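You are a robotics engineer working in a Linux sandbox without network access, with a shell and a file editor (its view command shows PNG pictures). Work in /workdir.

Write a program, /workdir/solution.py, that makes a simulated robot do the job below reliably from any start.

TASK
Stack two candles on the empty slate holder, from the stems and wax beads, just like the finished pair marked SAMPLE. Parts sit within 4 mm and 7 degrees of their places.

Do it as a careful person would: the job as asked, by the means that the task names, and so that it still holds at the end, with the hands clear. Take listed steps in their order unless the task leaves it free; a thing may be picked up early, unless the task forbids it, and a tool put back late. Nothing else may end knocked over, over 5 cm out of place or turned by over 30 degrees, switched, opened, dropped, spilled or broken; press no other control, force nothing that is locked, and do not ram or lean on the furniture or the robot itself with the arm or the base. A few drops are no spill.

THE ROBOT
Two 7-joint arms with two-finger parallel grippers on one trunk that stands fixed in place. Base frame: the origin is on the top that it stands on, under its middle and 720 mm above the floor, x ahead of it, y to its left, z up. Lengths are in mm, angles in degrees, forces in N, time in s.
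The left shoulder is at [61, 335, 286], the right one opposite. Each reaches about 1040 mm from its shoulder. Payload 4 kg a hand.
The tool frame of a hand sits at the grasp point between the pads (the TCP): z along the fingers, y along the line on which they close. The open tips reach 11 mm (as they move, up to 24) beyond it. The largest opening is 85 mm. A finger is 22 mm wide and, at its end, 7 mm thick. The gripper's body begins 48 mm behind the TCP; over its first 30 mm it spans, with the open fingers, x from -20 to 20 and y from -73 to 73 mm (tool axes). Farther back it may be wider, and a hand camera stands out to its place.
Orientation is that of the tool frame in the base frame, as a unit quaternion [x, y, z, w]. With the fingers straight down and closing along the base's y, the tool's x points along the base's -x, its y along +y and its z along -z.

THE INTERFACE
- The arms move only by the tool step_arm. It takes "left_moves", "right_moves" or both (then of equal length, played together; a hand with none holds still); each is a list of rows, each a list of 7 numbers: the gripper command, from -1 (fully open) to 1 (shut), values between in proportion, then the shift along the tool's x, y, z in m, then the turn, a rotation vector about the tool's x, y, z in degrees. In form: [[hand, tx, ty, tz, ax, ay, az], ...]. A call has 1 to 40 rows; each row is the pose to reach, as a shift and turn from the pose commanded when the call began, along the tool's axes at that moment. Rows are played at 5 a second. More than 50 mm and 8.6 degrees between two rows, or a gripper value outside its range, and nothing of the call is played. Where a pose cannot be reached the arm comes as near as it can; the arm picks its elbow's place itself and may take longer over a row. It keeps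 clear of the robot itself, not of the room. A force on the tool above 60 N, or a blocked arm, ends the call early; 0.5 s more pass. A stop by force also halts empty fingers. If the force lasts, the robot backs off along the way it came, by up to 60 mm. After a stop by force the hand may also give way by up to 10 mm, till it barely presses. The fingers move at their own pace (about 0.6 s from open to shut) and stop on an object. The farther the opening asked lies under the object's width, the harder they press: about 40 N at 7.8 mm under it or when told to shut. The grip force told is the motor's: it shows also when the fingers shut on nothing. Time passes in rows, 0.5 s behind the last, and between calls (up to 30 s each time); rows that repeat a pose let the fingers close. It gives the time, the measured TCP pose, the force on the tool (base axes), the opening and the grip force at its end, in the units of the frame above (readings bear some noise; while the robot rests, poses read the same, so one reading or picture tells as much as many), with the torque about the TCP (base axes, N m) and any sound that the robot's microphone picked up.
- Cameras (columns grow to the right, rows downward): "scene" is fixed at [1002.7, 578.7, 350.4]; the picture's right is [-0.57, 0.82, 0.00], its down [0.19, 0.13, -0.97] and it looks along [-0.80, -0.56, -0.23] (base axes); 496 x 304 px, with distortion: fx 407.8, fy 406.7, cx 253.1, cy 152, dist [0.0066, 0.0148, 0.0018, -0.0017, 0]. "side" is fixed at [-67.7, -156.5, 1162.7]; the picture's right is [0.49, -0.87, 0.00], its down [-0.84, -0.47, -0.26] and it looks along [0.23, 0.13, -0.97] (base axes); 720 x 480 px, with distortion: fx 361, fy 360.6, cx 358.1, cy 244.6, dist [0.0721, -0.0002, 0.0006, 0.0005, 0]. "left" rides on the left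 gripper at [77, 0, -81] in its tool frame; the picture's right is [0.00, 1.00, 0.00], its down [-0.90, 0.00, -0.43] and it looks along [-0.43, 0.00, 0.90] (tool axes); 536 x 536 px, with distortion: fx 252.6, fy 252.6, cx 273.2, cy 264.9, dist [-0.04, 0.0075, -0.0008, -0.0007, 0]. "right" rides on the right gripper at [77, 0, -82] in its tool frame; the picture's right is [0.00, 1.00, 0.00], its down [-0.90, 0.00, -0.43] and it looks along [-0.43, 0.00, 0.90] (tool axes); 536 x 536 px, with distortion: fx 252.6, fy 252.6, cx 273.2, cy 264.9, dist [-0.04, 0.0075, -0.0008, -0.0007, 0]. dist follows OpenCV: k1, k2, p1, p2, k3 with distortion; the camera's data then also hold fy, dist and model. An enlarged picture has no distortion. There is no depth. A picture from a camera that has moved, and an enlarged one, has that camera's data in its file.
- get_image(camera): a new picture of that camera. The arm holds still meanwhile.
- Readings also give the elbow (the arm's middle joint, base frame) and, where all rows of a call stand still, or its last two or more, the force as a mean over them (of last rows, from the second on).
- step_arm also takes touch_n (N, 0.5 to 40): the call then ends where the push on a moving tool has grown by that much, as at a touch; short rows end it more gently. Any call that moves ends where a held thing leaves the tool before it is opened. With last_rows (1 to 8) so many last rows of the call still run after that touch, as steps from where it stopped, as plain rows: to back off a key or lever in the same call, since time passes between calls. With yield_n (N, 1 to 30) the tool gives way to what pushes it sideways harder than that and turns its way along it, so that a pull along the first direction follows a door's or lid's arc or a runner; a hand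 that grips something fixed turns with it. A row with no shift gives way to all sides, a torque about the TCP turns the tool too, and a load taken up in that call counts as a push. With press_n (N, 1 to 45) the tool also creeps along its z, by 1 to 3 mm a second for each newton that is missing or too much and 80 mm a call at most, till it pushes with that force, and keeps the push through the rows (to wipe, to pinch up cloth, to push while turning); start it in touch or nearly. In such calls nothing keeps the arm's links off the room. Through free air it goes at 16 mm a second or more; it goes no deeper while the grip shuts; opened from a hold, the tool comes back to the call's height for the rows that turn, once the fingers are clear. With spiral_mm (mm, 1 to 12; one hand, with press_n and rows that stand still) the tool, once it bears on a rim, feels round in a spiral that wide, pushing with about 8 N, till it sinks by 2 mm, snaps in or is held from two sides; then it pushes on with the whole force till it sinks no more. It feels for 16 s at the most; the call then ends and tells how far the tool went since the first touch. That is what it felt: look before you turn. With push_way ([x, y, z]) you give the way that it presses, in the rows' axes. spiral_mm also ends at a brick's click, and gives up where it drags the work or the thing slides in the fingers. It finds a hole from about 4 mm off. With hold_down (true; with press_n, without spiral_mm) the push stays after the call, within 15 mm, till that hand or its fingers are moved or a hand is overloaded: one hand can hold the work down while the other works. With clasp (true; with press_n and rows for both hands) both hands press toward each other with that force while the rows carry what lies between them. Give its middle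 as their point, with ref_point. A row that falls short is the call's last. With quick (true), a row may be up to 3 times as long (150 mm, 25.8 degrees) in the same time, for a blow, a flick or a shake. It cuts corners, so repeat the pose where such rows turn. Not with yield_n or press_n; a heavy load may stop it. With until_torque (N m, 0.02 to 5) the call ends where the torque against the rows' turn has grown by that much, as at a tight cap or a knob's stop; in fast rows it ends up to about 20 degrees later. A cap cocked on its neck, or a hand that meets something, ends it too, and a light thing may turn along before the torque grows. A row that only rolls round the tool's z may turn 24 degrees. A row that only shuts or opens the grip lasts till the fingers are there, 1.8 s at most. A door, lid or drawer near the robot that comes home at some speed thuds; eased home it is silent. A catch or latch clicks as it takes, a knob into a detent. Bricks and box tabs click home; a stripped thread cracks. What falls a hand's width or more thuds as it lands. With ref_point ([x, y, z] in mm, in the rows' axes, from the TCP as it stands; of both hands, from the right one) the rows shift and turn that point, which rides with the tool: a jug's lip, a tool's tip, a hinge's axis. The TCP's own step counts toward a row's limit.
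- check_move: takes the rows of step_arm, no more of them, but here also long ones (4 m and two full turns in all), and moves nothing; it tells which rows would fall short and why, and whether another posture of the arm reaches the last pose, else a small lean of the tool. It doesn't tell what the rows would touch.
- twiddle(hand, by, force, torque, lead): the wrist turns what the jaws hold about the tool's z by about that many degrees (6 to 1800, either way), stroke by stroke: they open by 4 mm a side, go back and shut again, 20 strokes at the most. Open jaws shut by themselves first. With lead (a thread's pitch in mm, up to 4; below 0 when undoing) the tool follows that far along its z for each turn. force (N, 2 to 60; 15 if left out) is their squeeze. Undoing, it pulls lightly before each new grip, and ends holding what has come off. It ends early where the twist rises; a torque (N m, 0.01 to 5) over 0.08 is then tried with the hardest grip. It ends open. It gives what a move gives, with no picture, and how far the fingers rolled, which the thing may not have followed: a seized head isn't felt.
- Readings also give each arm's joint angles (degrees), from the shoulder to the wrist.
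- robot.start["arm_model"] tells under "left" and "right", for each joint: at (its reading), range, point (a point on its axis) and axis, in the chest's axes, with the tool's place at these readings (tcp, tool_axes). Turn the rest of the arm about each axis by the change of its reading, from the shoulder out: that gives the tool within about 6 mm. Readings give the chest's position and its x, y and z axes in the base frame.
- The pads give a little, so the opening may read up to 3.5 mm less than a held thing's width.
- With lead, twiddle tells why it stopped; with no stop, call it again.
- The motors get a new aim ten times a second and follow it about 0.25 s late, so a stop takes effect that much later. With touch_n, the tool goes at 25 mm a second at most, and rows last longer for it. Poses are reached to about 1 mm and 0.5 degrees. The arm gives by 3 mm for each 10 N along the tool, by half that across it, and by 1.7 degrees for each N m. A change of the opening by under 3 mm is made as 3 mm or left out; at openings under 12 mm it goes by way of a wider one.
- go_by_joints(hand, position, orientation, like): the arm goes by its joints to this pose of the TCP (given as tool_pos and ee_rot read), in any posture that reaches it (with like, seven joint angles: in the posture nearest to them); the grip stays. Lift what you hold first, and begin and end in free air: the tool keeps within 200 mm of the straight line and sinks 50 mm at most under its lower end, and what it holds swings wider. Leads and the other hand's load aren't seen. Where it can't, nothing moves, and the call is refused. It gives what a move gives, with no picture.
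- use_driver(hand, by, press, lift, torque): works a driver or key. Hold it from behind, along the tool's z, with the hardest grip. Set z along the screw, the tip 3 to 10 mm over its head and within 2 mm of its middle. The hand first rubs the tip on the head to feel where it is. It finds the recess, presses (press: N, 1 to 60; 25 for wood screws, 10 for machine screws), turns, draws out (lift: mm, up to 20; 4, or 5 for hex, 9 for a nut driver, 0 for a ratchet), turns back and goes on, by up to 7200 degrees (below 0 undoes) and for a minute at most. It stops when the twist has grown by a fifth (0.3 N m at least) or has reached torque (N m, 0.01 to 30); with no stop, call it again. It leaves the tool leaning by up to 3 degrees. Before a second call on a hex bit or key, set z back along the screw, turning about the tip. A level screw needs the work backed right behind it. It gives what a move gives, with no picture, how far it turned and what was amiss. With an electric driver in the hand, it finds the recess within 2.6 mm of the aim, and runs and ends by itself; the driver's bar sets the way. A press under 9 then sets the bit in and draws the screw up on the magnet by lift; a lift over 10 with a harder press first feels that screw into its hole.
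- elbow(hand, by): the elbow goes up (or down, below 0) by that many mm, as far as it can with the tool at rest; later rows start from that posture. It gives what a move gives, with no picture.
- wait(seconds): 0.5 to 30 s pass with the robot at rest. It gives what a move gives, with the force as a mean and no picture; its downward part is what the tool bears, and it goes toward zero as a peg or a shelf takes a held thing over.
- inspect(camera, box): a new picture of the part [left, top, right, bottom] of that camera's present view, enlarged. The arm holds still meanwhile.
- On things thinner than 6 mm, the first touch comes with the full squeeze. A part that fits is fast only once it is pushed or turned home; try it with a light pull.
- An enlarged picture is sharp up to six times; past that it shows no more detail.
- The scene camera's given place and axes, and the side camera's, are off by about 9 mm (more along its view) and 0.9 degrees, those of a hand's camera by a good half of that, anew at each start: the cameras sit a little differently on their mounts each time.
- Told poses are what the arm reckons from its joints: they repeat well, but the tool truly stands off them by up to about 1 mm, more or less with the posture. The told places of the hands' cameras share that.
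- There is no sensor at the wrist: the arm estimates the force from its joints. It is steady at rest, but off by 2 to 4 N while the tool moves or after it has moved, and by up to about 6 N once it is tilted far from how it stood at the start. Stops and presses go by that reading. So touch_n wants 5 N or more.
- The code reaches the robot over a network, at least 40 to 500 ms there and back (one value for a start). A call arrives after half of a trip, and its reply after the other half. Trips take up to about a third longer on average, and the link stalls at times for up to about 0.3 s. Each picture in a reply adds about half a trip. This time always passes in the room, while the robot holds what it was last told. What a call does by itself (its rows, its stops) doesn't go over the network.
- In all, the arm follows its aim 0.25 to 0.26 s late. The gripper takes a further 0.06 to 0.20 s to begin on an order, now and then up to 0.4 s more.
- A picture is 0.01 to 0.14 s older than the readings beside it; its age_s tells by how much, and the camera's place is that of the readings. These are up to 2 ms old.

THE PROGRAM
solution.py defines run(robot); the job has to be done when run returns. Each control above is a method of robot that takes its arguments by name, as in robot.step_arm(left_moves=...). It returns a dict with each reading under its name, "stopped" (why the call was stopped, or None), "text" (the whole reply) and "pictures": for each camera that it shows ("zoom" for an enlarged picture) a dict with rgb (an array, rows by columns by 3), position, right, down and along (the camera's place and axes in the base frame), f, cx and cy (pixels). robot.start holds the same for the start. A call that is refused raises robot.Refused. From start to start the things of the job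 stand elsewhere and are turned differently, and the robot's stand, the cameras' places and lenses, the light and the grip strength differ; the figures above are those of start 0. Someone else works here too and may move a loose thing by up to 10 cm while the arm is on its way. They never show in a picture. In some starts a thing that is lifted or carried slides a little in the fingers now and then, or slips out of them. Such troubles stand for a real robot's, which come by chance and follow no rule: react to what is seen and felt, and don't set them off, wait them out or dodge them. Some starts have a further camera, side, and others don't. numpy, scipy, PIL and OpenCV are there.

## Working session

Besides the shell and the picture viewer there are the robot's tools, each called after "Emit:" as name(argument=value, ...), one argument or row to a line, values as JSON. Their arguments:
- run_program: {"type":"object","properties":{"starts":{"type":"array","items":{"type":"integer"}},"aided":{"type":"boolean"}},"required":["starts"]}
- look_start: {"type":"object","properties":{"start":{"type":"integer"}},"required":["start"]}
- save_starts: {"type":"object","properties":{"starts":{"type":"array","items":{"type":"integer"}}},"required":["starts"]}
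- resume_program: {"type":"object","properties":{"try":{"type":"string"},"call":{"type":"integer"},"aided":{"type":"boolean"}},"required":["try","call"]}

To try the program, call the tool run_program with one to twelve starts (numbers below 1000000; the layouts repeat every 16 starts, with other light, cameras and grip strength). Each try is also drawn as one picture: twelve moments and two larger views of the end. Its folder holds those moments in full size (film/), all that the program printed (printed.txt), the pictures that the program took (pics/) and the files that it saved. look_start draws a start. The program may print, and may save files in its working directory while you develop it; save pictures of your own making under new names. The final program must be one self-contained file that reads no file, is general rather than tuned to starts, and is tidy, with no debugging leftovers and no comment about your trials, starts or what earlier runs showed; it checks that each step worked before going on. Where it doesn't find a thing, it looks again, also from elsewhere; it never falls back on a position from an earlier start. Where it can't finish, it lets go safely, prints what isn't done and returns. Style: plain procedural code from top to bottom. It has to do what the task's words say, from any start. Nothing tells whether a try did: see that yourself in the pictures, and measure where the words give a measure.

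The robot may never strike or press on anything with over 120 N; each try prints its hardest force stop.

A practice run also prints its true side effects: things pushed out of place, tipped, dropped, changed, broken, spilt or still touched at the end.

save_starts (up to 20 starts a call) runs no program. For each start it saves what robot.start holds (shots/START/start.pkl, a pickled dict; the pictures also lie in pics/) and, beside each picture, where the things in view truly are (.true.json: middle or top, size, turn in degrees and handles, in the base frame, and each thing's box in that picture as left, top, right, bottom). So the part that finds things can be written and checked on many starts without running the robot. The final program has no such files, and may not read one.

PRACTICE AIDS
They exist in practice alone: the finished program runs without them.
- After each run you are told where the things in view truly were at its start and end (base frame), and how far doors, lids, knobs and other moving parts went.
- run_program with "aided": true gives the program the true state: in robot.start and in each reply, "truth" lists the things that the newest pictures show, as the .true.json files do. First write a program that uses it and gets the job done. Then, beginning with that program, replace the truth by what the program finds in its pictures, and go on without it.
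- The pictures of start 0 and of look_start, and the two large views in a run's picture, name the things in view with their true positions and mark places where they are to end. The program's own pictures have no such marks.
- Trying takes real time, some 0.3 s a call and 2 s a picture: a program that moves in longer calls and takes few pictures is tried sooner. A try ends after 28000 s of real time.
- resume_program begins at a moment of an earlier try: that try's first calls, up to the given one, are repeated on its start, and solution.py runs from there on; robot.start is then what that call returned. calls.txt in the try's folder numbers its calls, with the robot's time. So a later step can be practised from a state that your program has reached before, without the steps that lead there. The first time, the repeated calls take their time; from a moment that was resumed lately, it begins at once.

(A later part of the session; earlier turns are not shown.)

```bash
cd /workdir && for s in 2 7 11 13; do echo == $s; grep "!\|measured None\|has moved\|in hand None\|down.*stopped" runs/043_start$s/trace.txt | grep -v "! lost" | sed -E 's/examined <[^>]*>/examined/; s/stopped.*/stopped/; s/ [0-9.]+\/[0-9.]+\/[0-9.]+\/[0-9.]+>/>/; s/\|[0-9]+\] /] /' | cut -c1-100; done
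```

```text
== 2
[136|33] ! tipped pink [49.6, 80.4, 38.0]
[171|41] ! examined <[46.0, 83.5, 18.0] t64.5 err[0.0, 0.5, -0.0] t64>
[235|53] ! tipped white [94.4, 38.2, 38.0]
[259|61] ! examined <[93.3, 37.3, 8.0] t0.1 err[-0.7, 0.3, 0.0] t0>
[259|61] ! rough pink True 1.4 plain True
[273|63] ! set down pink [297.7, -94.6, 17.6] [0.2, 0.4, 3.6]
[293|70] ! examined <[301.5, -67.2, 17.9] t84.5 err[-0.5, -0.2, -0.1] t85>
[359|83] ! tipped green [102.4, -31.7, 38.0]
[379|91] ! examined <[107.7, -42.6, 16.5] t89.9 err[-0.3, 0.4, 0.5] t90>
[379|91] ! rough white True 0.0 plain True
[396|93] ! set down white [144.5, -247.9, 9.2] [-0.5, -0.4, 1.2]
[425|103] ! examined <[144.3, -249.0, 8.0] t0.1 err[0.3, 0.0, 0.0] t0>
[475|110] ! tipped teal [76.0, 66.6, 38.0]
[505|120] ! examined <[72.3, 83.8, 17.9] t84.8 err[0.3, 0.8, -0.1] t95>
[505|120] ! rough green True -1.9 plain True
[524|122] ! set down green [122.3, -28.2, 16.0] [-0.1, -0.7, 5.0]
[544|130] ! examined <[121.6, -29.0, 16.5] t90.0 err[0.6, 1.0, -0.5] t90>
[631|144] ! rough teal True 0.0 plain True
[645|146] ! set down teal [119.3, -22.5, 17.8] [-0.7, 0.0, 3.8]
[665|154] ! examined <[118.5, -21.5, 18.0] t84.8 err[0.5, 0.5, -0.0] t95>
== 7
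[151|43] ! tipped green [105.5, 0.8, 38.0]
[171|51] ! examined <[83.6, 4.4, 11.0] t0.2 err[0.6, 0.4, 0.0] t0>
[191|53] ! tipped purple [94.8, 55.5, 38.0]
[218|61] ! examined <[93.3, 54.0, 10.1] t0.6 err[0.3, 0.0, 0.1] t0>
[218|61] ! rough green False None plain False
[218|61] ! rough purple True 0.0 plain True
[231|63] ! set down purple [297.1, -92.5, 10.1] [-0.3, 0.0, 0.1]
[254|70] ! examined <[296.8, -92.2, 10.0] t0.1 err[-0.2, -0.2, 0.0] t0>
[317|87] ! tipped teal [-39.2, -99.7, 38.0]
[356|96] ! examined <[-26.3, -124.0, 18.0] t54.3 err[0.7, -0.0, 0.0] t126>
[356|96] ! rough green False None plain False
[356|96] ! rough teal True -1.8 plain True
[392|98] ! set down teal [296.5, -92.0, 18.4] [-1.1, 0.5, 4.4]
[413|105] ! examined <[309.0, -82.6, 18.0] t75.0 err[0.0, -0.6, -0.0] t75>
[450|115] ! rough green False None plain False
== 11
[159|38] ! tipped yellow [30.8, -105.6, 38.0]
[187|44] ! examined <[26.4, -101.2, 10.1] t0.5 err[0.4, 0.8, 0.1] t0>
[228|51] ! tipped orange [99.6, 26.0, 38.0]
[254|59] ! examined <[85.9, 21.5, 11.0] t0.1 err[0.9, 1.5, 0.0] t0>
[254|59] ! rough yellow True 0.0 plain True
[273|61] ! set down yellow [55.0, -154.8, 10.3] [-0.0, 0.2, 0.3]
[304|70] ! examined <[54.9, -154.8, 10.1] t0.3 err[-0.1, 0.2, 0.1] t0>
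[372|85] ! rough orange True 0.0 plain True
[378|87] ! no grasp orange <[85.7, 21.3, 11.0] t0.1 err[0.7, 1.3, 0.0] t0>
[407|95] ! examined <[86.4, 21.2, 11.0] t0.1 err[1.4, 1.2, 0.0] t0>
[407|95] ! rough orange True -1.4 plain True
[413|97] orange right 22 room 0.11 measured None
[423|97] ! set down orange [55.0, -154.4, 13.2] [0.1, 0.7, 2.2]
[456|106] ! examined <[54.6, -156.4, 11.1] t0.3 err[-0.4, 0.6, 0.1] t0>
[516|119] ! tipped teal [103.3, 30.7, 38.0]
[538|127] ! examined <[108.6, 20.2, 18.0] t64.4 err[0.6, 1.2, -0.0] t64>
[538|127] ! rough teal True -1.9 plain True
[558|129] ! set down teal [51.6, -150.1, 17.2] [-0.9, -0.0, 3.2]
[594|138] ! examined <[52.9, -151.1, 18.0] t64.4 err[-0.1, -0.1, -0.0] t64>
[628|145] ! tipped brown [3.7, -110.4, 38.0]
[653|152] ! examined <[9.6, -125.9, 14.1] t122.2 err[0.6, 1.1, 0.1] t121>
[653|152] ! rough brown True 0.0 plain True
[670|154] ! set down brown [54.9, -152.8, 14.5] [-0.1, -0.3, 1.5]
[698|163] ! examined
[748|172] ! examined
[770|179] ! examined
[790|186] ! examined
[811|193] ! examined
[832|200] ! examined
[850|207] ! examined
[878|216] ! examined
[918|227] ! examined
== 13
[128|33] ! tipped pink [53.7, 73.3, 38.0]
[174|40] ! examined <[72.6, 75.4, 17.9] t84.9 err[0.6, 0.4, -0.1] t85>
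[207|47] ! tipped orange [107.6, 27.6, 38.0]
[225|54] ! examined <[115.4, 31.9, 16.5] t89.7 err[0.4, -0.1, -0.5] t90>
[225|54] ! rough pink True 1.4 plain True
[238|56] ! set down pink [249.9, -117.2, 17.5] [-0.1, 0.3, 3.5]
[267|65] ! examined <[245.5, -118.1, 18.0] t74.9 err[0.5, 0.9, -0.0] t75>
[349|82] ! tipped red [65.7, 90.6, 38.0]
[387|91] ! examined <[48.9, 74.1, 13.1] t0.3 err[0.9, 1.1, 0.1] t0>
[387|91] ! rough orange True -3.5 plain True
[407|93] ! no grasp orange <[115.9, 32.9, 16.3] t90.0 err[0.9, 0.9, -0.7] t90>
[437|102] ! examined <[75.7, 53.9, 16.5] t89.8 err[1.7, -0.1, 0.5] t90>
[437|102] ! rough red True -3.7 plain False
[458|104] ! set down red [250.4, -117.9, 13.9] [0.3, -0.4, 0.9]
[488|113] ! examined <[248.4, -119.9, 13.0] t0.2 err[0.4, 0.1, 0.0] t0>
[504|118] ! rough orange True 2.5 plain False
[522|120] ! set down orange [249.3, -116.4, 16.0] [-0.8, 1.1, 5.0]
[552|129] ! examined <[245.2, -114.2, 16.5] t89.8 err[0.2, -0.2, 0.5] t90>
[600|143] ! examined <[246.6, 97.3, 14.0] t0.1 err[0.6, 0.3, 0.0] t0>
```

```bash
cd /workdir && ls && cat build.sh && wc -l src/*
```

```text
__pycache__
aided.py
build.sh
collect.py
common.py
dev.py
devhooks.py
drophook.py
e1.py
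e2.py
ed.py
ev.py
feas.py
good_v1.py
good_v2.py
good_v3.py
good_v4.py
good_v5.py
held.pkl
job_green.pkl
job_red.pkl
mkheld.py
mont.py
pics
push.py
rl.py
roughhook.py
runs
shots
slabrows.npy
solution.py
src
start0
stemhook.py
surveys.py
t1.py
t10.py
t11.py
t12.py
t13.py
t14.py
t15.py
t16.py
t17.py
t18.py
t19.py
t2.py
t20.py
t21.py
t22.py
t23.py
t24.py
t25.py
t26.py
t27.py
t28.py
t29.py
t3.py
t30.py
t31.py
t32.py
t4.py
t5.py
t6.py
t7.py
t8.py
t9.py
v
vis.py
#!/bin/bash
cd /workdir; cat src/*.py devhooks.py "$@" > solution.py; python -c "import ast;ast.parse(open('solution.py').read())"; wc -l solution.py
   91 src/00_head.py
  169 src/10_kin.py
  138 src/20_move.py
  129 src/25_go.py
  230 src/30_see.py
  188 src/35_find.py
   56 src/36_sample.py
  261 src/40_plan.py
  104 src/50_survey.py
  448 src/60_work.py
 1814 total
```

```bash
cd /workdir && cat src/00_head.py src/10_kin.py src/20_move.py src/25_go.py
```

```text
"""Stacks two candles from stems and wax beads on the empty slate holder, as the sample shows them.

The hand cameras survey the table, read the sample and measure every part before it is taken and again
before it is seated. Lengths are in mm, angles in degrees. A thing is a dict with its name, kind, centre
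and axes; its last axis runs along its bore or its length.
"""
import cv2
import numpy as np
from scipy.optimize import least_squares
from scipy.spatial.transform import Rotation

UP = np.array([0.0, 0.0, 1.0])
HANDS = ("left", "right")

# The robot and the room. A block is [x, y, heading, half length, half width, rounding, bottom, top].
FRAME_BLOCKS = [[60, -330, 0, 0, 0, 47, 0, 240], [60, 330, 0, 0, 0, 47, 0, 240],
                [20, -330, 0, 18, 28, 6, 0, 85], [20, 330, 0, 18, 28, 6, 0, 85],
                [60, -332, 0, 0, 0, 62, 225, 335], [60, 332, 0, 0, 0, 62, 225, 335],
                [0, 0, 0, 0, 0, 52, 0, 48], [0, 0, 0, 0, 0, 47, 48, 90],
                [20, 0, 0, 50, 25, 3, 85, 109], [-60, 0, 0, 20, 0, 37, 85, 121]]
FRAME_RODS = [([-6, 0, 110], [-235, 0, 980], 23), ([-230, 0, 900], [-230, 0, 1100], 130)]
WALL_NORMAL, WALL, TABLE_FRONT = np.array([-0.7071, 0.7071, 0.0]), 430.0, -350.0
LINK_FLOOR, CEILING, CLUTTER_TOP = 70.0, 920.0, 80.0
JOINT_RESERVE = np.array([8, 8, 8, 3, 8, 6, 8])
JOINT_WEIGHT = np.array([1.0, 1.2, 0.9, 1.0, 0.6, 0.6, 0.25])
PARKED = {"left": [-45, 5, 0, 100, 0, 75], "right": [-50, 5, 0, 100, 0, 75]}
PATH_GAPS = [30.0, 24.0, 18.0]
TOUCH, SOUND_GRIP, SLACK_GRIP = 7.0, 1.9, 0.5
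# The fingers close through these openings, counted from a part's width. A stem cracks in a hard grip,
# so it is held lightly, and more firmly only where that fails several times.
BEAD_CLOSINGS = [[-4.0] * 3]
STEM_CLOSINGS = [[16, 12, 8, 2.45] + [-0.75] * 5] * 4 + [[16, 12, 8, 2.25] + [-0.95] * 5] * 3 + [[-2.7] * 3]
# After a miss, a part is tried again a little to one side.
PROBES = [(0, 0), (0, 0), (2.5, 0), (-1.2, 2.2), (-1.2, -2.2), (-2.5, 0), (1.2, 2.2), (1.2, -2.2)]
TRIES_PER_PART = 7
# Leans of the hand from a part's axis in order of preference: to seat it, and to move a bead into the open.
LEANS = dict(bead=[32, 25, 42, 52], stem=[20, 10, 28, 55], lying=[55, 70, 49, -55, -70, 85, -85, 30])
CLEARING_LEANS = dict(bead=[0, 15, -15, 32, -30, 52], lying=[30, 50, 70, 88, -50, -70, -88, 115, 140, -115, -140],
                      rough=[8, 15, 22, 30, 40, 50])

# The parts: radius and height, and outlines as (radius, height above the middle).
KINDS = dict(blue="disc", white="disc", yellow="saucer", purple="saucer", green="drum", orange="drum",
             pink="ball", teal="ball", red="cone", brown="cone")
SIZES = dict(disc=(25, 16), saucer=(22.5, 20), drum=(16.5, 22), ball=(18, 28), cone=(19, 26), stem=(5, 146))
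PROFILES = dict(disc=[(17, -8), (24.1, -6.5), (25, -4.5), (25, 4.5), (24.1, 6.5), (17, 8)],
                saucer=[(13, -10), (22.5, -4.7), (22.5, 4.7), (13, 10)],
                drum=[(15, -11), (16.5, -9.5), (16.5, 9.5), (15, 11)],
                ball=[(np.sqrt(18 ** 2 - z ** 2), z) for z in np.linspace(-14, 14, 9)],
                cone=[(17, -13), (19, -11), (19, -5), (8.5, 13)],
                stem=[(4.1, -73), (5, -72), (5, 56), (2.55, 65)])
STEMS = ("first stem", "second stem")
STEM_RADIUS, STEM_LENGTH = SIZES["stem"]
WICK = [(1.0, 65), (1.0, 73)]
BORE, STACK_ROOM, STEM_PLAY = 5.65, 120, 13.0
SLATE, SLATE_TOP = (100, 42.5), 14.0
SOCKET_X, SOCKET_RADIUS, SOCKET_FLOOR, SOCKET_TOP = 58.0, 15.0, 16.0, 34.0
BOARD, BOARD_TOP, BLOCK_TOP = (117.5, 77.5), 6.0, 30.0
CANDLE_TOP = SOCKET_FLOOR + STEM_LENGTH

# Colours as ranges of hue, saturation and value, once the table's colour has been set right.
TABLE_COLOUR = np.array([0.54, 0.615, 0.525])
PALETTE = dict(blue=[(217, 234), (0.42, 1), (0.15, 2)], white=[(15, 70), (0, 0.16), (0.55, 2)],
               yellow=[(45, 64), (0.47, 1), (0.4, 2)], purple=[(280, 300), (0.36, 1), (0.15, 2)],
               green=[(98, 118), (0.41, 1), (0.15, 2)], orange=[(21, 32), (0.58, 1), (0.55, 2)],
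               pink=[(342, 360), (0.22, 0.5), (0.4, 2)], teal=[(165, 182), (0.45, 1), (0.12, 2)],
               red=[(-3, 10), (0.6, 1), (0.22, 2)], brown=[(19, 30), (0.55, 0.75), (0.12, 0.47)],
               board=[(21, 31), (0.4, 0.55), (0.33, 0.68)], slate=[(0, 360), (0, 0.06), (0.24, 0.46)],
               cream=[(40, 55), (0.24, 0.46), (0.44, 2)], table=[(85, 150), (0.1, 0.33), (0.15, 2)])
# A lying stem faces the light, and a held one is in the shade of the hand.
PALETTE.update({"pale cream": [(41, 62), (0.12, 0.46), (0.44, 2)], "shaded cream": [(37, 55), (0.24, 0.53), (0.2, 2)]})
# On a stem the flanks of a bead lie in the shade of the beads above it.
PALETTE.update({name + " flank": PALETTE[name] for name in KINDS})
PALETTE.update({"orange flank": [(18, 32), (0.68, 1), (0.3, 2)], "brown flank": [(22, 31), (0.5, 0.62), (0.15, 0.47)],
                "pink flank": [(325, 360), (0.25, 0.5), (0.28, 2)], "purple flank": [(280, 305), (0.38, 1), (0.15, 2)]})
# The least shares of a thing that a fit must have in view, on outer edges, on inner edges and in its colour.
LEAST_SHARES = dict(bead=(0.55, 0.6, 0.45, 0.25), stem=(0.3, 0.5, 0.05, 0.3),
                    holder=(0.4, 0.45, 0.4, 0.3), board=(0.4, 0.5, 0.5, 0.4))
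SURE_GRADE = 2.0

# A level grid over the table, and views that sweep it: hand, aim, distance, heading and slant.
CELL = 2.5
GRID = np.stack(np.meshgrid(np.arange(-520, 760, CELL), np.arange(-720, 560, CELL)), -1)
ON_TABLE = (GRID @ WALL_NORMAL[:2] > TABLE_FRONT) & (GRID @ WALL_NORMAL[:2] < WALL)
SWEEP = [("left", [340, 150, 0], 390, 20, 14), ("left", [450, 200, 0], 390, -60, 14),
         ("left", [340, 150, 0], 390, -120, 14), ("left", [130, -80, 0], 390, -30, 14),
         ("left", [130, -80, 0], 390, -170, 14), ("left", [-60, 175, 70], 380, 175, 42),
         ("right", [130, -80, 0], 390, 20, 14), ("right", [130, -80, 0], 390, 160, 14),
         ("right", [-60, 175, 70], 430, 135, 42), ("right", [-130, -250, 0], 390, 100, 14),
         ("right", [-150, -400, 0], 390, 120, 14), ("right", [-150, -400, 0], 390, -120, 14)]


# ---------------------------------------------------------------- geometry helpers

def unit(v):
    v = np.asarray(v, float)
    return v / np.maximum(np.linalg.norm(v, axis=-1, keepdims=True), 1e-9)


def norm(v):
    return np.linalg.norm(v, axis=-1)


def angle_between(a, b):
    return np.degrees(np.arccos(np.clip((unit(a) * unit(b)).sum(-1), -1, 1)))


def turn(axis, degrees):
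    return Rotation.from_rotvec(np.multiply.outer(np.radians(degrees), unit(axis))).as_matrix()


def frame_of(axis):
    """Three axes as columns, the last along the given one."""
    side = unit(np.cross([0, 1.0, 0] if abs(axis[2]) > 0.82 else UP, axis))
    return np.column_stack([side, np.cross(axis, side), axis])


def hand_axes(heading, lean):
    """The tool leans out of the vertical towards a heading, camera uppermost, jaws level."""
    return turn(UP, heading) @ turn([0, 1, 0], -np.asarray(lean, float)) @ np.diag([1.0, -1, -1])


# ---------------------------------------------------------------- arm kinematics

def read_arm(start, hand):
    """The arm's model, with its joints kept off their ends and away from singular postures."""
    arm = {key: np.array(value, float) for key, value in start["arm_model"][hand].items()}
    arm["axis"], arm["chest"] = unit(arm["axis"]), np.array(start["chest position"], float)
    arm["low"] = np.maximum(arm["range"][:, 0] + JOINT_RESERVE, [-180, -25, -115, 20, -130, 14, -180])
    arm["high"] = np.minimum(arm["range"][:, 1] - JOINT_RESERVE, [180, 100, 115, 180, 130, 180, 180])
    return arm


def forward(arm, q):
    """Tool places, tool axes, joint points and joint axes for rows of joint angles."""
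    q = np.atleast_2d(q)
    R = np.tile(np.eye(3), (len(q), 1, 1))
    shift = np.tile(arm["chest"], (len(q), 1))
    points, axes = [], []
    for i in range(7):
        point, axis = arm["point"][i], arm["axis"][i]
        points.append(R @ point + shift)
        axes.append(R @ axis)
        R = R @ turn(axis, q[:, i] - arm["at"][i])
        shift = points[-1] - R @ point
    return R @ arm["tcp"] + shift, R @ arm["tool_axes"].T, np.stack(points, 1), np.stack(axes, 1)


def follow(arm, q, p, R, steps=4):
    """The joint angles nearest to q that reach the poses, and which of them are in range."""
    q = np.atleast_2d(q).astype(float)
    for step in range(steps + 1):
        at, now, points, axes = forward(arm, q)
        miss = np.hstack([(p - at) / 300, Rotation.from_matrix(R @ now.transpose(0, 2, 1)).as_rotvec()])
        if step < steps:
            J = np.concatenate([np.cross(axes, (at[:, None] - points) / 300), axes], 2)
            gain = np.linalg.solve(J.transpose(0, 2, 1) @ J + 1e-4 * np.eye(6), miss[..., None])
            q = q + np.clip(np.degrees((J @ gain)[..., 0]), -25, 25)
    return q, (norm(miss) < 4e-3) & (joint_room(arm, q) > 0)


def joint_room(arm, q):
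    """Degrees left to the nearest joint end, less a reserve."""
    return np.minimum(q - arm["low"], arm["high"] - q).min(-1)


def postures(arm, p, R):
    """Elbow-up postures for each pose: the pose's index and the joint angles."""
    _, rest, points, axes = (a[0] for a in forward(arm, np.zeros(7)))
    sign = np.sign(axes[:, 1] + axes[:, 2])
    shoulder = points[1]
    upper, fore = points[3, 2] - points[1, 2], points[5, 2] - points[3, 2]
    line = p - R[:, :, 2] * norm(arm["tcp"] - arm["point"][5]) - shoulder
    length = norm(line)
    swings = np.radians(np.arange(-60, 61, 15))
    index = np.repeat(np.flatnonzero((length > 235) & (length < upper + fore - 10)), len(swings))
    if not len(index):
        return index, np.zeros((0, 7))
    swing = np.resize(swings, len(index))[:, None]
    line, length = line[index], length[index, None]
    side = unit(np.cross(UP, line))
    along = (upper ** 2 - fore ** 2 + length ** 2) / (2 * length)
    out = np.cross(unit(line), side) * np.cos(swing) + side * np.sin(swing)
    elbow = unit(line) * along + out * np.sqrt(upper ** 2 - along ** 2)
    hinge = unit(np.cross(elbow, line))
    upper_axes = np.stack([np.cross(hinge, unit(elbow)), hinge, unit(elbow)], 2)
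    bend = angle_between(elbow, line - elbow)
    wrist_axes = (upper_axes @ turn([0, 1, 0], bend)).transpose(0, 2, 1) @ R[index] @ rest.T
    q = np.column_stack([euler_zyz(upper_axes), bend, euler_zyz(wrist_axes)])
    leaning_back = q * [1, -1, 1, 1, 1, 1, 1] + [180, 0, 180, 0, 0, 0, 0]
    q, index = np.vstack([q, leaning_back]), np.tile(index, 2)
    q = (q * sign + 180) % 360 - 180
    near = joint_room(arm, q) > -5
    if not near.any():
        return index[near], q[near]
    q, good = follow(arm, q[near], p[index[near]], R[index[near]], 3)
    return index[near][good], q[good]


def euler_zyz(R):
    return np.degrees(np.column_stack([np.arctan2(R[:, 1, 2], R[:, 0, 2]), np.arccos(np.clip(R[:, 2, 2], -1, 1)),
                                       np.arctan2(R[:, 2, 1], -R[:, 2, 0])]))


# ---------------------------------------------------------------- clearances

def tip_reach(opening):
    """How far the finger tips stand out beyond the TCP."""
    return float(np.interp(opening, [0, 20, 43, 60, 75, 85], [24, 23.8, 22, 19, 15, 11]))


def hand_balls(opening):
    """The hand as balls [x, y, z, radius] in the tool frame."""
    gap, tip = opening / 2, tip_reach(opening)
    half = [[x, gap + 3.5, tip - 3.5, 3.5] for x in (-7.5, 0, 7.5)]
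    half += [[x, gap + 7, tip - back, 7] for x in (-4.5, 4.5) for back in (13, 25, 37)]
    knee, root = np.array([gap + 21, tip - 55]), np.array([57, -72 - opening / 6])
    half += [[x, *(knee + (root - knee) * k), 12] for x in (-6, 6) for k in (0, 0.5, 1)]
    half += [[0, 24, -85, 20], [0, 14, -66, 19], [62, 30, -153, 19]]
    middle = [[0, 0, -125, 41], [0, 0, -165, 41], [-41, 0, -96, 21], [-41, 0, -112, 21],
              [12, 0, -56, 8], [82, 0, -99, 20], [52, 0, -116, 10], [62, 0, -153, 19]]
    return np.array(half + [[x, -y, z, r] for x, y, z, r in half] + middle)


def placed(balls, p, R):
    """Tool-frame balls at each of the poses."""
    centres = p[:, None] + balls[:, :3] @ R.transpose(0, 2, 1)
    return np.concatenate([centres, np.broadcast_to(balls[:, 3:], centres.shape[:2] + (1,))], 2)


def link_balls(p, points):
    """Upper arm (6 balls), forearm (6) and wrist (3) for each posture."""
    runs = [(points[:, 1], points[:, 3], np.linspace(0.2, 1, 6), [50, 48, 48, 48, 52, 64]),
            (points[:, 3], points[:, 5], np.linspace(0.17, 1, 6), [52, 44, 42, 42, 46, 54]),
            (points[:, 5], p, np.array([0.13, 0.25, 0.36]), [44, 40, 39])]
    centres = np.concatenate([a[:, None] + (b - a)[:, None] * k[:, None] for a, b, k, _ in runs], 1)
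    radii = np.concatenate([run[3] for run in runs]).astype(float)
    return np.concatenate([centres, np.broadcast_to(radii[:, None], centres.shape[:2] + (1,))], 2)


def gap_to_blocks(balls, blocks):
    """Least gap to upright blocks [x, y, heading, half length, half width, rounding, bottom, top]."""
    gap = np.full(balls.shape[:-1], 999.0)
    for x, y, heading, long, wide, rounding, bottom, top in blocks:
        c, s = np.cos(np.radians(heading)), np.sin(np.radians(heading))
        dx, dy = balls[..., 0] - x, balls[..., 1] - y
        flat = np.hypot(np.maximum(abs(c * dx + s * dy) - long, 0), np.maximum(abs(c * dy - s * dx) - wide, 0)) - rounding
        high = np.maximum(bottom - balls[..., 2], balls[..., 2] - top)
        gap = np.minimum(gap, np.hypot(np.maximum(flat, 0), np.maximum(high, 0)) + np.minimum(np.maximum(flat, high), 0))
    return (gap - balls[..., 3]).min(-1)


def gap_to_rod(balls, a, b, radius):
    a, b = np.asarray(a, float)[..., None, :], np.asarray(b, float)[..., None, :]
    k = np.clip(((balls[..., :3] - a) * (b - a)).sum(-1) / ((b - a) ** 2).sum(-1), 0, 1)
    return (norm(balls[..., :3] - a - (b - a) * k[..., None]) - balls[..., 3] - radius).min(-1)


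def gap_to_frame(balls):
    """Least gap to the robot's fixed parts: arm bases and camera mast."""
    return np.minimum.reduce([gap_to_blocks(balls, FRAME_BLOCKS)] + [gap_to_rod(balls, *rod) for rod in FRAME_RODS])


# ---------------------------------------------------------------- moving the arms

def call(job, name, **arguments):
    reply = getattr(job["robot"], name)(**arguments)
    if "left_tool_pos" in reply:
        job["now"] = reply
    return reply


def other(hand):
    return "left" if hand == "right" else "right"


def joints(job, hand):
    return np.array(job["now"][hand + "_joint angles"], float)


def tool_pose(job, hand):
    return np.array(job["now"][hand + "_tool_pos"], float), Rotation.from_quat(job["now"][hand + "_ee_rot"]).as_matrix()


def opening_of(job, hand):
    return float(job["now"][hand + "_opening"])


def arm_rods(job, hand, q):
    """An arm as thick rods, for the other arm to keep away from."""
    p, R, points, _ = (a[0] for a in forward(job["arms"][hand], q))
    return [(points[1], points[3], 62), (points[3], points[5], 56), (points[5], p - 140 * R[:, 2], 45),
            (p - 150 * R[:, 2] + 20 * R[:, 0], p - 45 * R[:, 2], 85)]


def gaps(arm, q, balls, blocks, rods):
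    """For each posture the least gap to the robot itself, and the least gap to the things."""
    p, R, points, _ = forward(arm, q)
    tool, links = placed(balls, p, R), link_balls(p, points)
    both = np.concatenate([tool, links], 1)
    own = [gap_to_frame(both[:, np.r_[:len(balls), len(balls) + 3:len(balls) + 15]]),
           gap_to_rod(tool, points[:, 1], points[:, 3], 48),
           (WALL - both[..., :3] @ WALL_NORMAL - both[..., 3]).min(1),
           (links[..., 2] - links[..., 3]).min(1) - LINK_FLOOR, CEILING - (both[..., 2] + both[..., 3]).max(1)]
    own += [gap_to_rod(both, *rod) - 15 for rod in rods]
    return np.minimum.reduce(own), gap_to_blocks(both, blocks)


def clear_share(room, a, b, margin):
    """How much of each straight joint move from a row of a to a row of b is clear; less margin will do near the room's ends."""
    a, b = np.broadcast_arrays(np.atleast_2d(a), np.atleast_2d(b))
    own_end, things_end = room["end gaps"]
    counts = (norm((b - a) * JOINT_WEIGHT) / 2.5).astype(int) + 1
    done, alive = np.zeros(len(a), int), np.arange(len(a))
    while len(alive):
        k = np.minimum((done[alive, None] + np.arange(1, 9)) / counts[alive, None], 1)
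        q = (a[alive, None] + (b - a)[alive, None] * k[..., None]).reshape(-1, 7)
        own, things = gaps(room["arm"], q, room["balls"], room["blocks"], room["rods"])
        away = norm((q[:, None] - room["ends"]) * JOINT_WEIGHT)
        good = own > np.minimum((own_end - 2 + 0.4 * np.maximum(away - 6, 0)).min(1), margin)
        good &= things > np.minimum((things_end - 2 + 0.6 * np.maximum(away - 3, 0)).min(1), margin)
        good &= forward(room["arm"], q)[0][:, 2] > room["lowest"]
        run = np.cumprod(good.reshape(-1, 8), 1).sum(1)
        done[alive] += run
        alive = alive[(run == 8) & (done[alive] < counts[alive])]
    return np.minimum(done / counts, 1)


def connect(room, random):
    """Grows a tree of clear moves from each end of the room till they meet; gives the path and its margin, or None."""
    arm, (start, goal) = room["arm"], room["ends"]
    if clear_share(room, start, goal, PATH_GAPS[0])[0] == 1:
        return room["ends"], PATH_GAPS[0]
    trees = [([start], [-1]), ([goal], [-1])]
    for attempt, margin in enumerate(np.repeat(PATH_GAPS, 8)):
        aims = start + (goal - start) * random.random((24, 1)) + random.normal(size=(24, 7)) * (10 + 3 * attempt)
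        aims, tips = np.vstack([np.clip(aims, arm["low"], arm["high"]), *room["trail"]]), []
        for nodes, parents in trees[::1 if attempt % 2 else -1]:
            known = np.array(nodes)
            nearest = norm((aims[:, None] - known) * JOINT_WEIGHT).argmin(1)
            share = clear_share(room, known[nearest], aims, margin)
            aims = known[nearest] + (aims - known[nearest]) * share[:, None]
            tips.append(len(nodes) + np.arange(len(aims)))
            nodes += list(aims)
            parents += list(nearest)
        if (share == 1).any():
            halves = [[], []]
            for half, (nodes, parents), tip in zip(halves, trees, tips[::1 if attempt % 2 else -1]):
                at = tip[(share == 1).argmax()]
                while at >= 0:
                    half.append(nodes[at])
                    at = parents[at]
            rest, path = halves[0][::-1] + halves[1][1:], [start]
            while len(rest) > 1:
                reach = np.flatnonzero(clear_share(room, rest[0], rest[1:], margin) == 1)
                rest = rest[(reach[-1] if len(reach) else 0) + 1:]
                path.append(rest[0])
            return np.array(path), margin
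    return None


def carrying_cost(arm, paths):
    """The length of each path, counted for more where the tool is high up or near the table's edge."""
    moves = np.diff(paths, axis=1)
    q = paths[:, :-1, None] + moves[:, :, None] * (np.arange(6)[:, None] + 0.5) / 6
    p = forward(arm, q.reshape(-1, 7))[0].reshape(q.shape[:3] + (3,))
    risk = 1 + np.maximum(p[..., 2] - 200, 0) / 60 + np.clip((TABLE_FRONT + 130 - p @ WALL_NORMAL) / 25, 0, 10)
    return (norm(moves * JOINT_WEIGHT) * risk.mean(2) + 20).sum(1)


def kept_low(room, random, path, margin):
    """The path, bent so that it runs low and over the table where there is room for that."""
    arm = room["arm"]
    best, least = path, carrying_cost(arm, path[None])[0]
    if len(path) == 2:
        path = np.array([path[0], path.mean(0), path[1]])
    for spread in np.geomspace(20, 4, 16):
        if least < 1.3 * norm((path[-1] - path[0]) * JOINT_WEIGHT) + 20 * len(path):
            break
        tries = np.tile(path, (100, 1, 1))
        tries[:, 1:-1] += random.normal(size=(100, len(path) - 2, 7)) * spread * random.random((100, len(path) - 2, 1))
        tries[:, 1:-1] = np.clip(tries[:, 1:-1], arm["low"], arm["high"])
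        costs = carrying_cost(arm, tries)
        picks = np.argsort(costs)[[0, 1, 2, 4, 6, 9, 13, 18]]
        clear = clear_share(room, tries[picks, :-1].reshape(-1, 7), tries[picks, 1:].reshape(-1, 7), margin).reshape(8, -1).min(1) == 1
        if clear.any():
            path, cost = tries[picks[clear][0]], costs[picks[clear][0]]
            best, least = (path, cost) if cost < least else (best, least)
    return best


def find_path(job, hand, start, goal, balls, resting, carrying):
    """Postures from start to goal with clear straight joint moves between them, past the other arm at rest; or None."""
    arm, ends = job["arms"][hand], np.array([start, goal])
    room = dict(arm=arm, ends=ends, balls=balls, blocks=obstacles(job), rods=arm_rods(job, other(hand), resting),
                lowest=min(forward(arm, ends)[0][:, 2].min() - 10, 110), trail=job["trail"][hand][-12:])
    room["end gaps"] = gaps(arm, ends, balls, room["blocks"], room["rods"])
    found = connect(room, job["random"])
    return found and (kept_low(room, job["random"], *found) if carrying else found[0])


def grip_value(opening):
    return float(np.clip(1 - opening / 42.5, -1, 1))


def set_opening(job, hand, *openings):
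    job["grip"][hand] = grip_value(openings[-1])
    call(job, "step_arm", **{hand + "_moves": [[grip_value(opening), 0, 0, 0, 0, 0, 0] for opening in openings]})


def close_on(job, hand, kind, width, opening):
    """Closes the fingers from an opening onto a part so wide; tells whether they hold it, and else opens them again."""
    for closing in STEM_CLOSINGS if kind == "stem" else BEAD_CLOSINGS:
        set_opening(job, hand, *np.minimum(np.add(closing, width), opening))
        if job["now"][hand + "_grip_force"] > SOUND_GRIP and abs(opening_of(job, hand) - width + 0.5) < 3:
            return True
        trace("   weak", opening_of(job, hand), job["now"][hand + "_grip_force"])
        set_opening(job, hand, opening)
    return False


def let_go(job, hand):
    held, job["held"][hand] = job["held"][hand], None
    set_opening(job, hand, 2 * SIZES[held["kind"]][0] + (20 if held["kind"] == "stem" else 12))


def gripping(job, hand):
    """Whether the part keeps the fingers from the opening asked; a stem, held too lightly to tell so, is looked at."""
    held, asked = job["held"][hand], (1 - job["grip"][hand]) * 42.5
    felt = job["now"][hand + "_grip_force"] > SLACK_GRIP or opening_of(job, hand) > asked + 1.4
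    if felt or held["kind"] != "stem":
        return felt
    coloured, free = colour_share(unmasked(take_view(job, hand)), carried_by(held, *tool_pose(job, hand)))
    trace("! slack", job["now"][hand + "_grip_force"], float(coloured), float(free))
    return coloured > 0.55 * free


def glide(job, hand, way, R=None, **options):
    """Straight moves through (place, mm a row), turning on the first; tells whether they ran to their end."""
    start, axes = tool_pose(job, hand)
    spin = np.zeros(3) if R is None else Rotation.from_matrix(axes.T @ R).as_rotvec(degrees=True)
    rows, at = [], start
    for place, step in way:
        count = int(min(max(norm(place - at) / step, 0 if rows else norm(spin) / 4) + 1, 40 - len(rows) - len(way)))
        shares = np.linspace(0, 1, max(count, 1) + 1)[1:]
        rows += [[job["grip"][hand], *((at + (place - at) * k - start) @ axes / 1000), *(spin * (1 if rows else k))] for k in shares]
        at = place
    return call(job, "step_arm", **{hand + "_moves": rows}, **options)["stopped"] is None


def arrive(job, hand, plan):
    """Brings the tool to the free pose at which a plan starts; tells whether it got there."""
    def close_by(distance, degrees):
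        p, R = tool_pose(job, hand)
        return norm(p - plan["start"]) < distance and np.degrees(Rotation.from_matrix(R.T @ plan["R"]).magnitude()) < degrees

    if not close_by(15, 12) and not (park(job, other(hand)) and travel(job, hand, plan["posture"])):
        return False
    return close_by(3, 2) or (glide(job, hand, [(plan["start"], 10)], plan["R"]) and close_by(4, 3))


def carried_balls(job, hand):
    """The hand with whatever it holds."""
    balls = hand_balls(opening_of(job, hand))
    held = job["held"][hand]
    return balls if held is None else np.vstack([balls, thing_balls(held)])


def travel(job, hand, goal):
    """Takes the arm to a posture along a clear path; tells whether it got there."""
    arm, holding = job["arms"][hand], job["held"][hand] is not None
    for attempt in range(4):
        path = find_path(job, hand, joints(job, hand), goal, carried_balls(job, hand), joints(job, other(hand)), holding)
        if path is None:
            continue
        on_course = True
        for corner in path[1:]:
            start = joints(job, hand)
            job["trail"][hand].append(start)
            for q in legs(arm, start, corner, 1 + attempt):
                p, R = (a[0] for a in forward(arm, q)[:2])
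                try:
                    reply = call(job, "go_by_joints", hand=hand, position=p.tolist(), like=q.tolist(),
                                 orientation=Rotation.from_matrix(R).as_quat().tolist())
                except job["robot"].Refused as refusal:
                    trace("refused", refusal, q.round())
                    on_course = False
                    break
                if holding and lost_hold(job, hand):
                    return False
                off = norm(forward(arm, joints(job, hand))[2][0] - forward(arm, q)[2][0]).max()
                if reply["stopped"] or off > 35 or abs(joints(job, hand) - q).max() > 45:
                    trace("off course", reply["stopped"], q.round(), joints(job, hand))
                    on_course = False
                    break
            if not on_course:
                break
        if on_course:
            return True
    return False


def legs(arm, start, end, fineness):
    """Postures along a straight joint move, spaced so that the tool stays near the chord of each leg."""
    for count in range(1, 9):
        q = start + (end - start) * np.linspace(0, 1, 2 * count + 1)[:, None]
        p = forward(arm, q)[0]
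        bulge = p[1::2] - (p[:-1:2] + p[2::2]) / 2
        if norm(bulge).max() < 35 and abs(end - start)[:6].max() / count < 70 and abs(end - start)[6] / count < 130:
            break
    return start + (end - start) * np.linspace(0, 1, count * fineness + 1)[1:, None]


def parked(job, hand):
    return np.append(PARKED[hand], np.clip(joints(job, hand)[6], -160, 160))


def park(job, hand):
    return abs(joints(job, hand) - parked(job, hand)).max() < 15 or travel(job, hand, parked(job, hand))


def lost_hold(job, hand):
    """Whether the hand is empty; a part that has slipped out of it is entered as fallen."""
    if job["held"][hand] and not gripping(job, hand):
        trace("! lost", job["held"][hand]["name"], tool_pose(job, hand)[0], job["now"]["stopped"])
        job["lost"][job["held"][hand]["name"]] = tool_pose(job, hand)[0] * [1, 1, 0]
        let_go(job, hand)
    return job["held"][hand] is None
```

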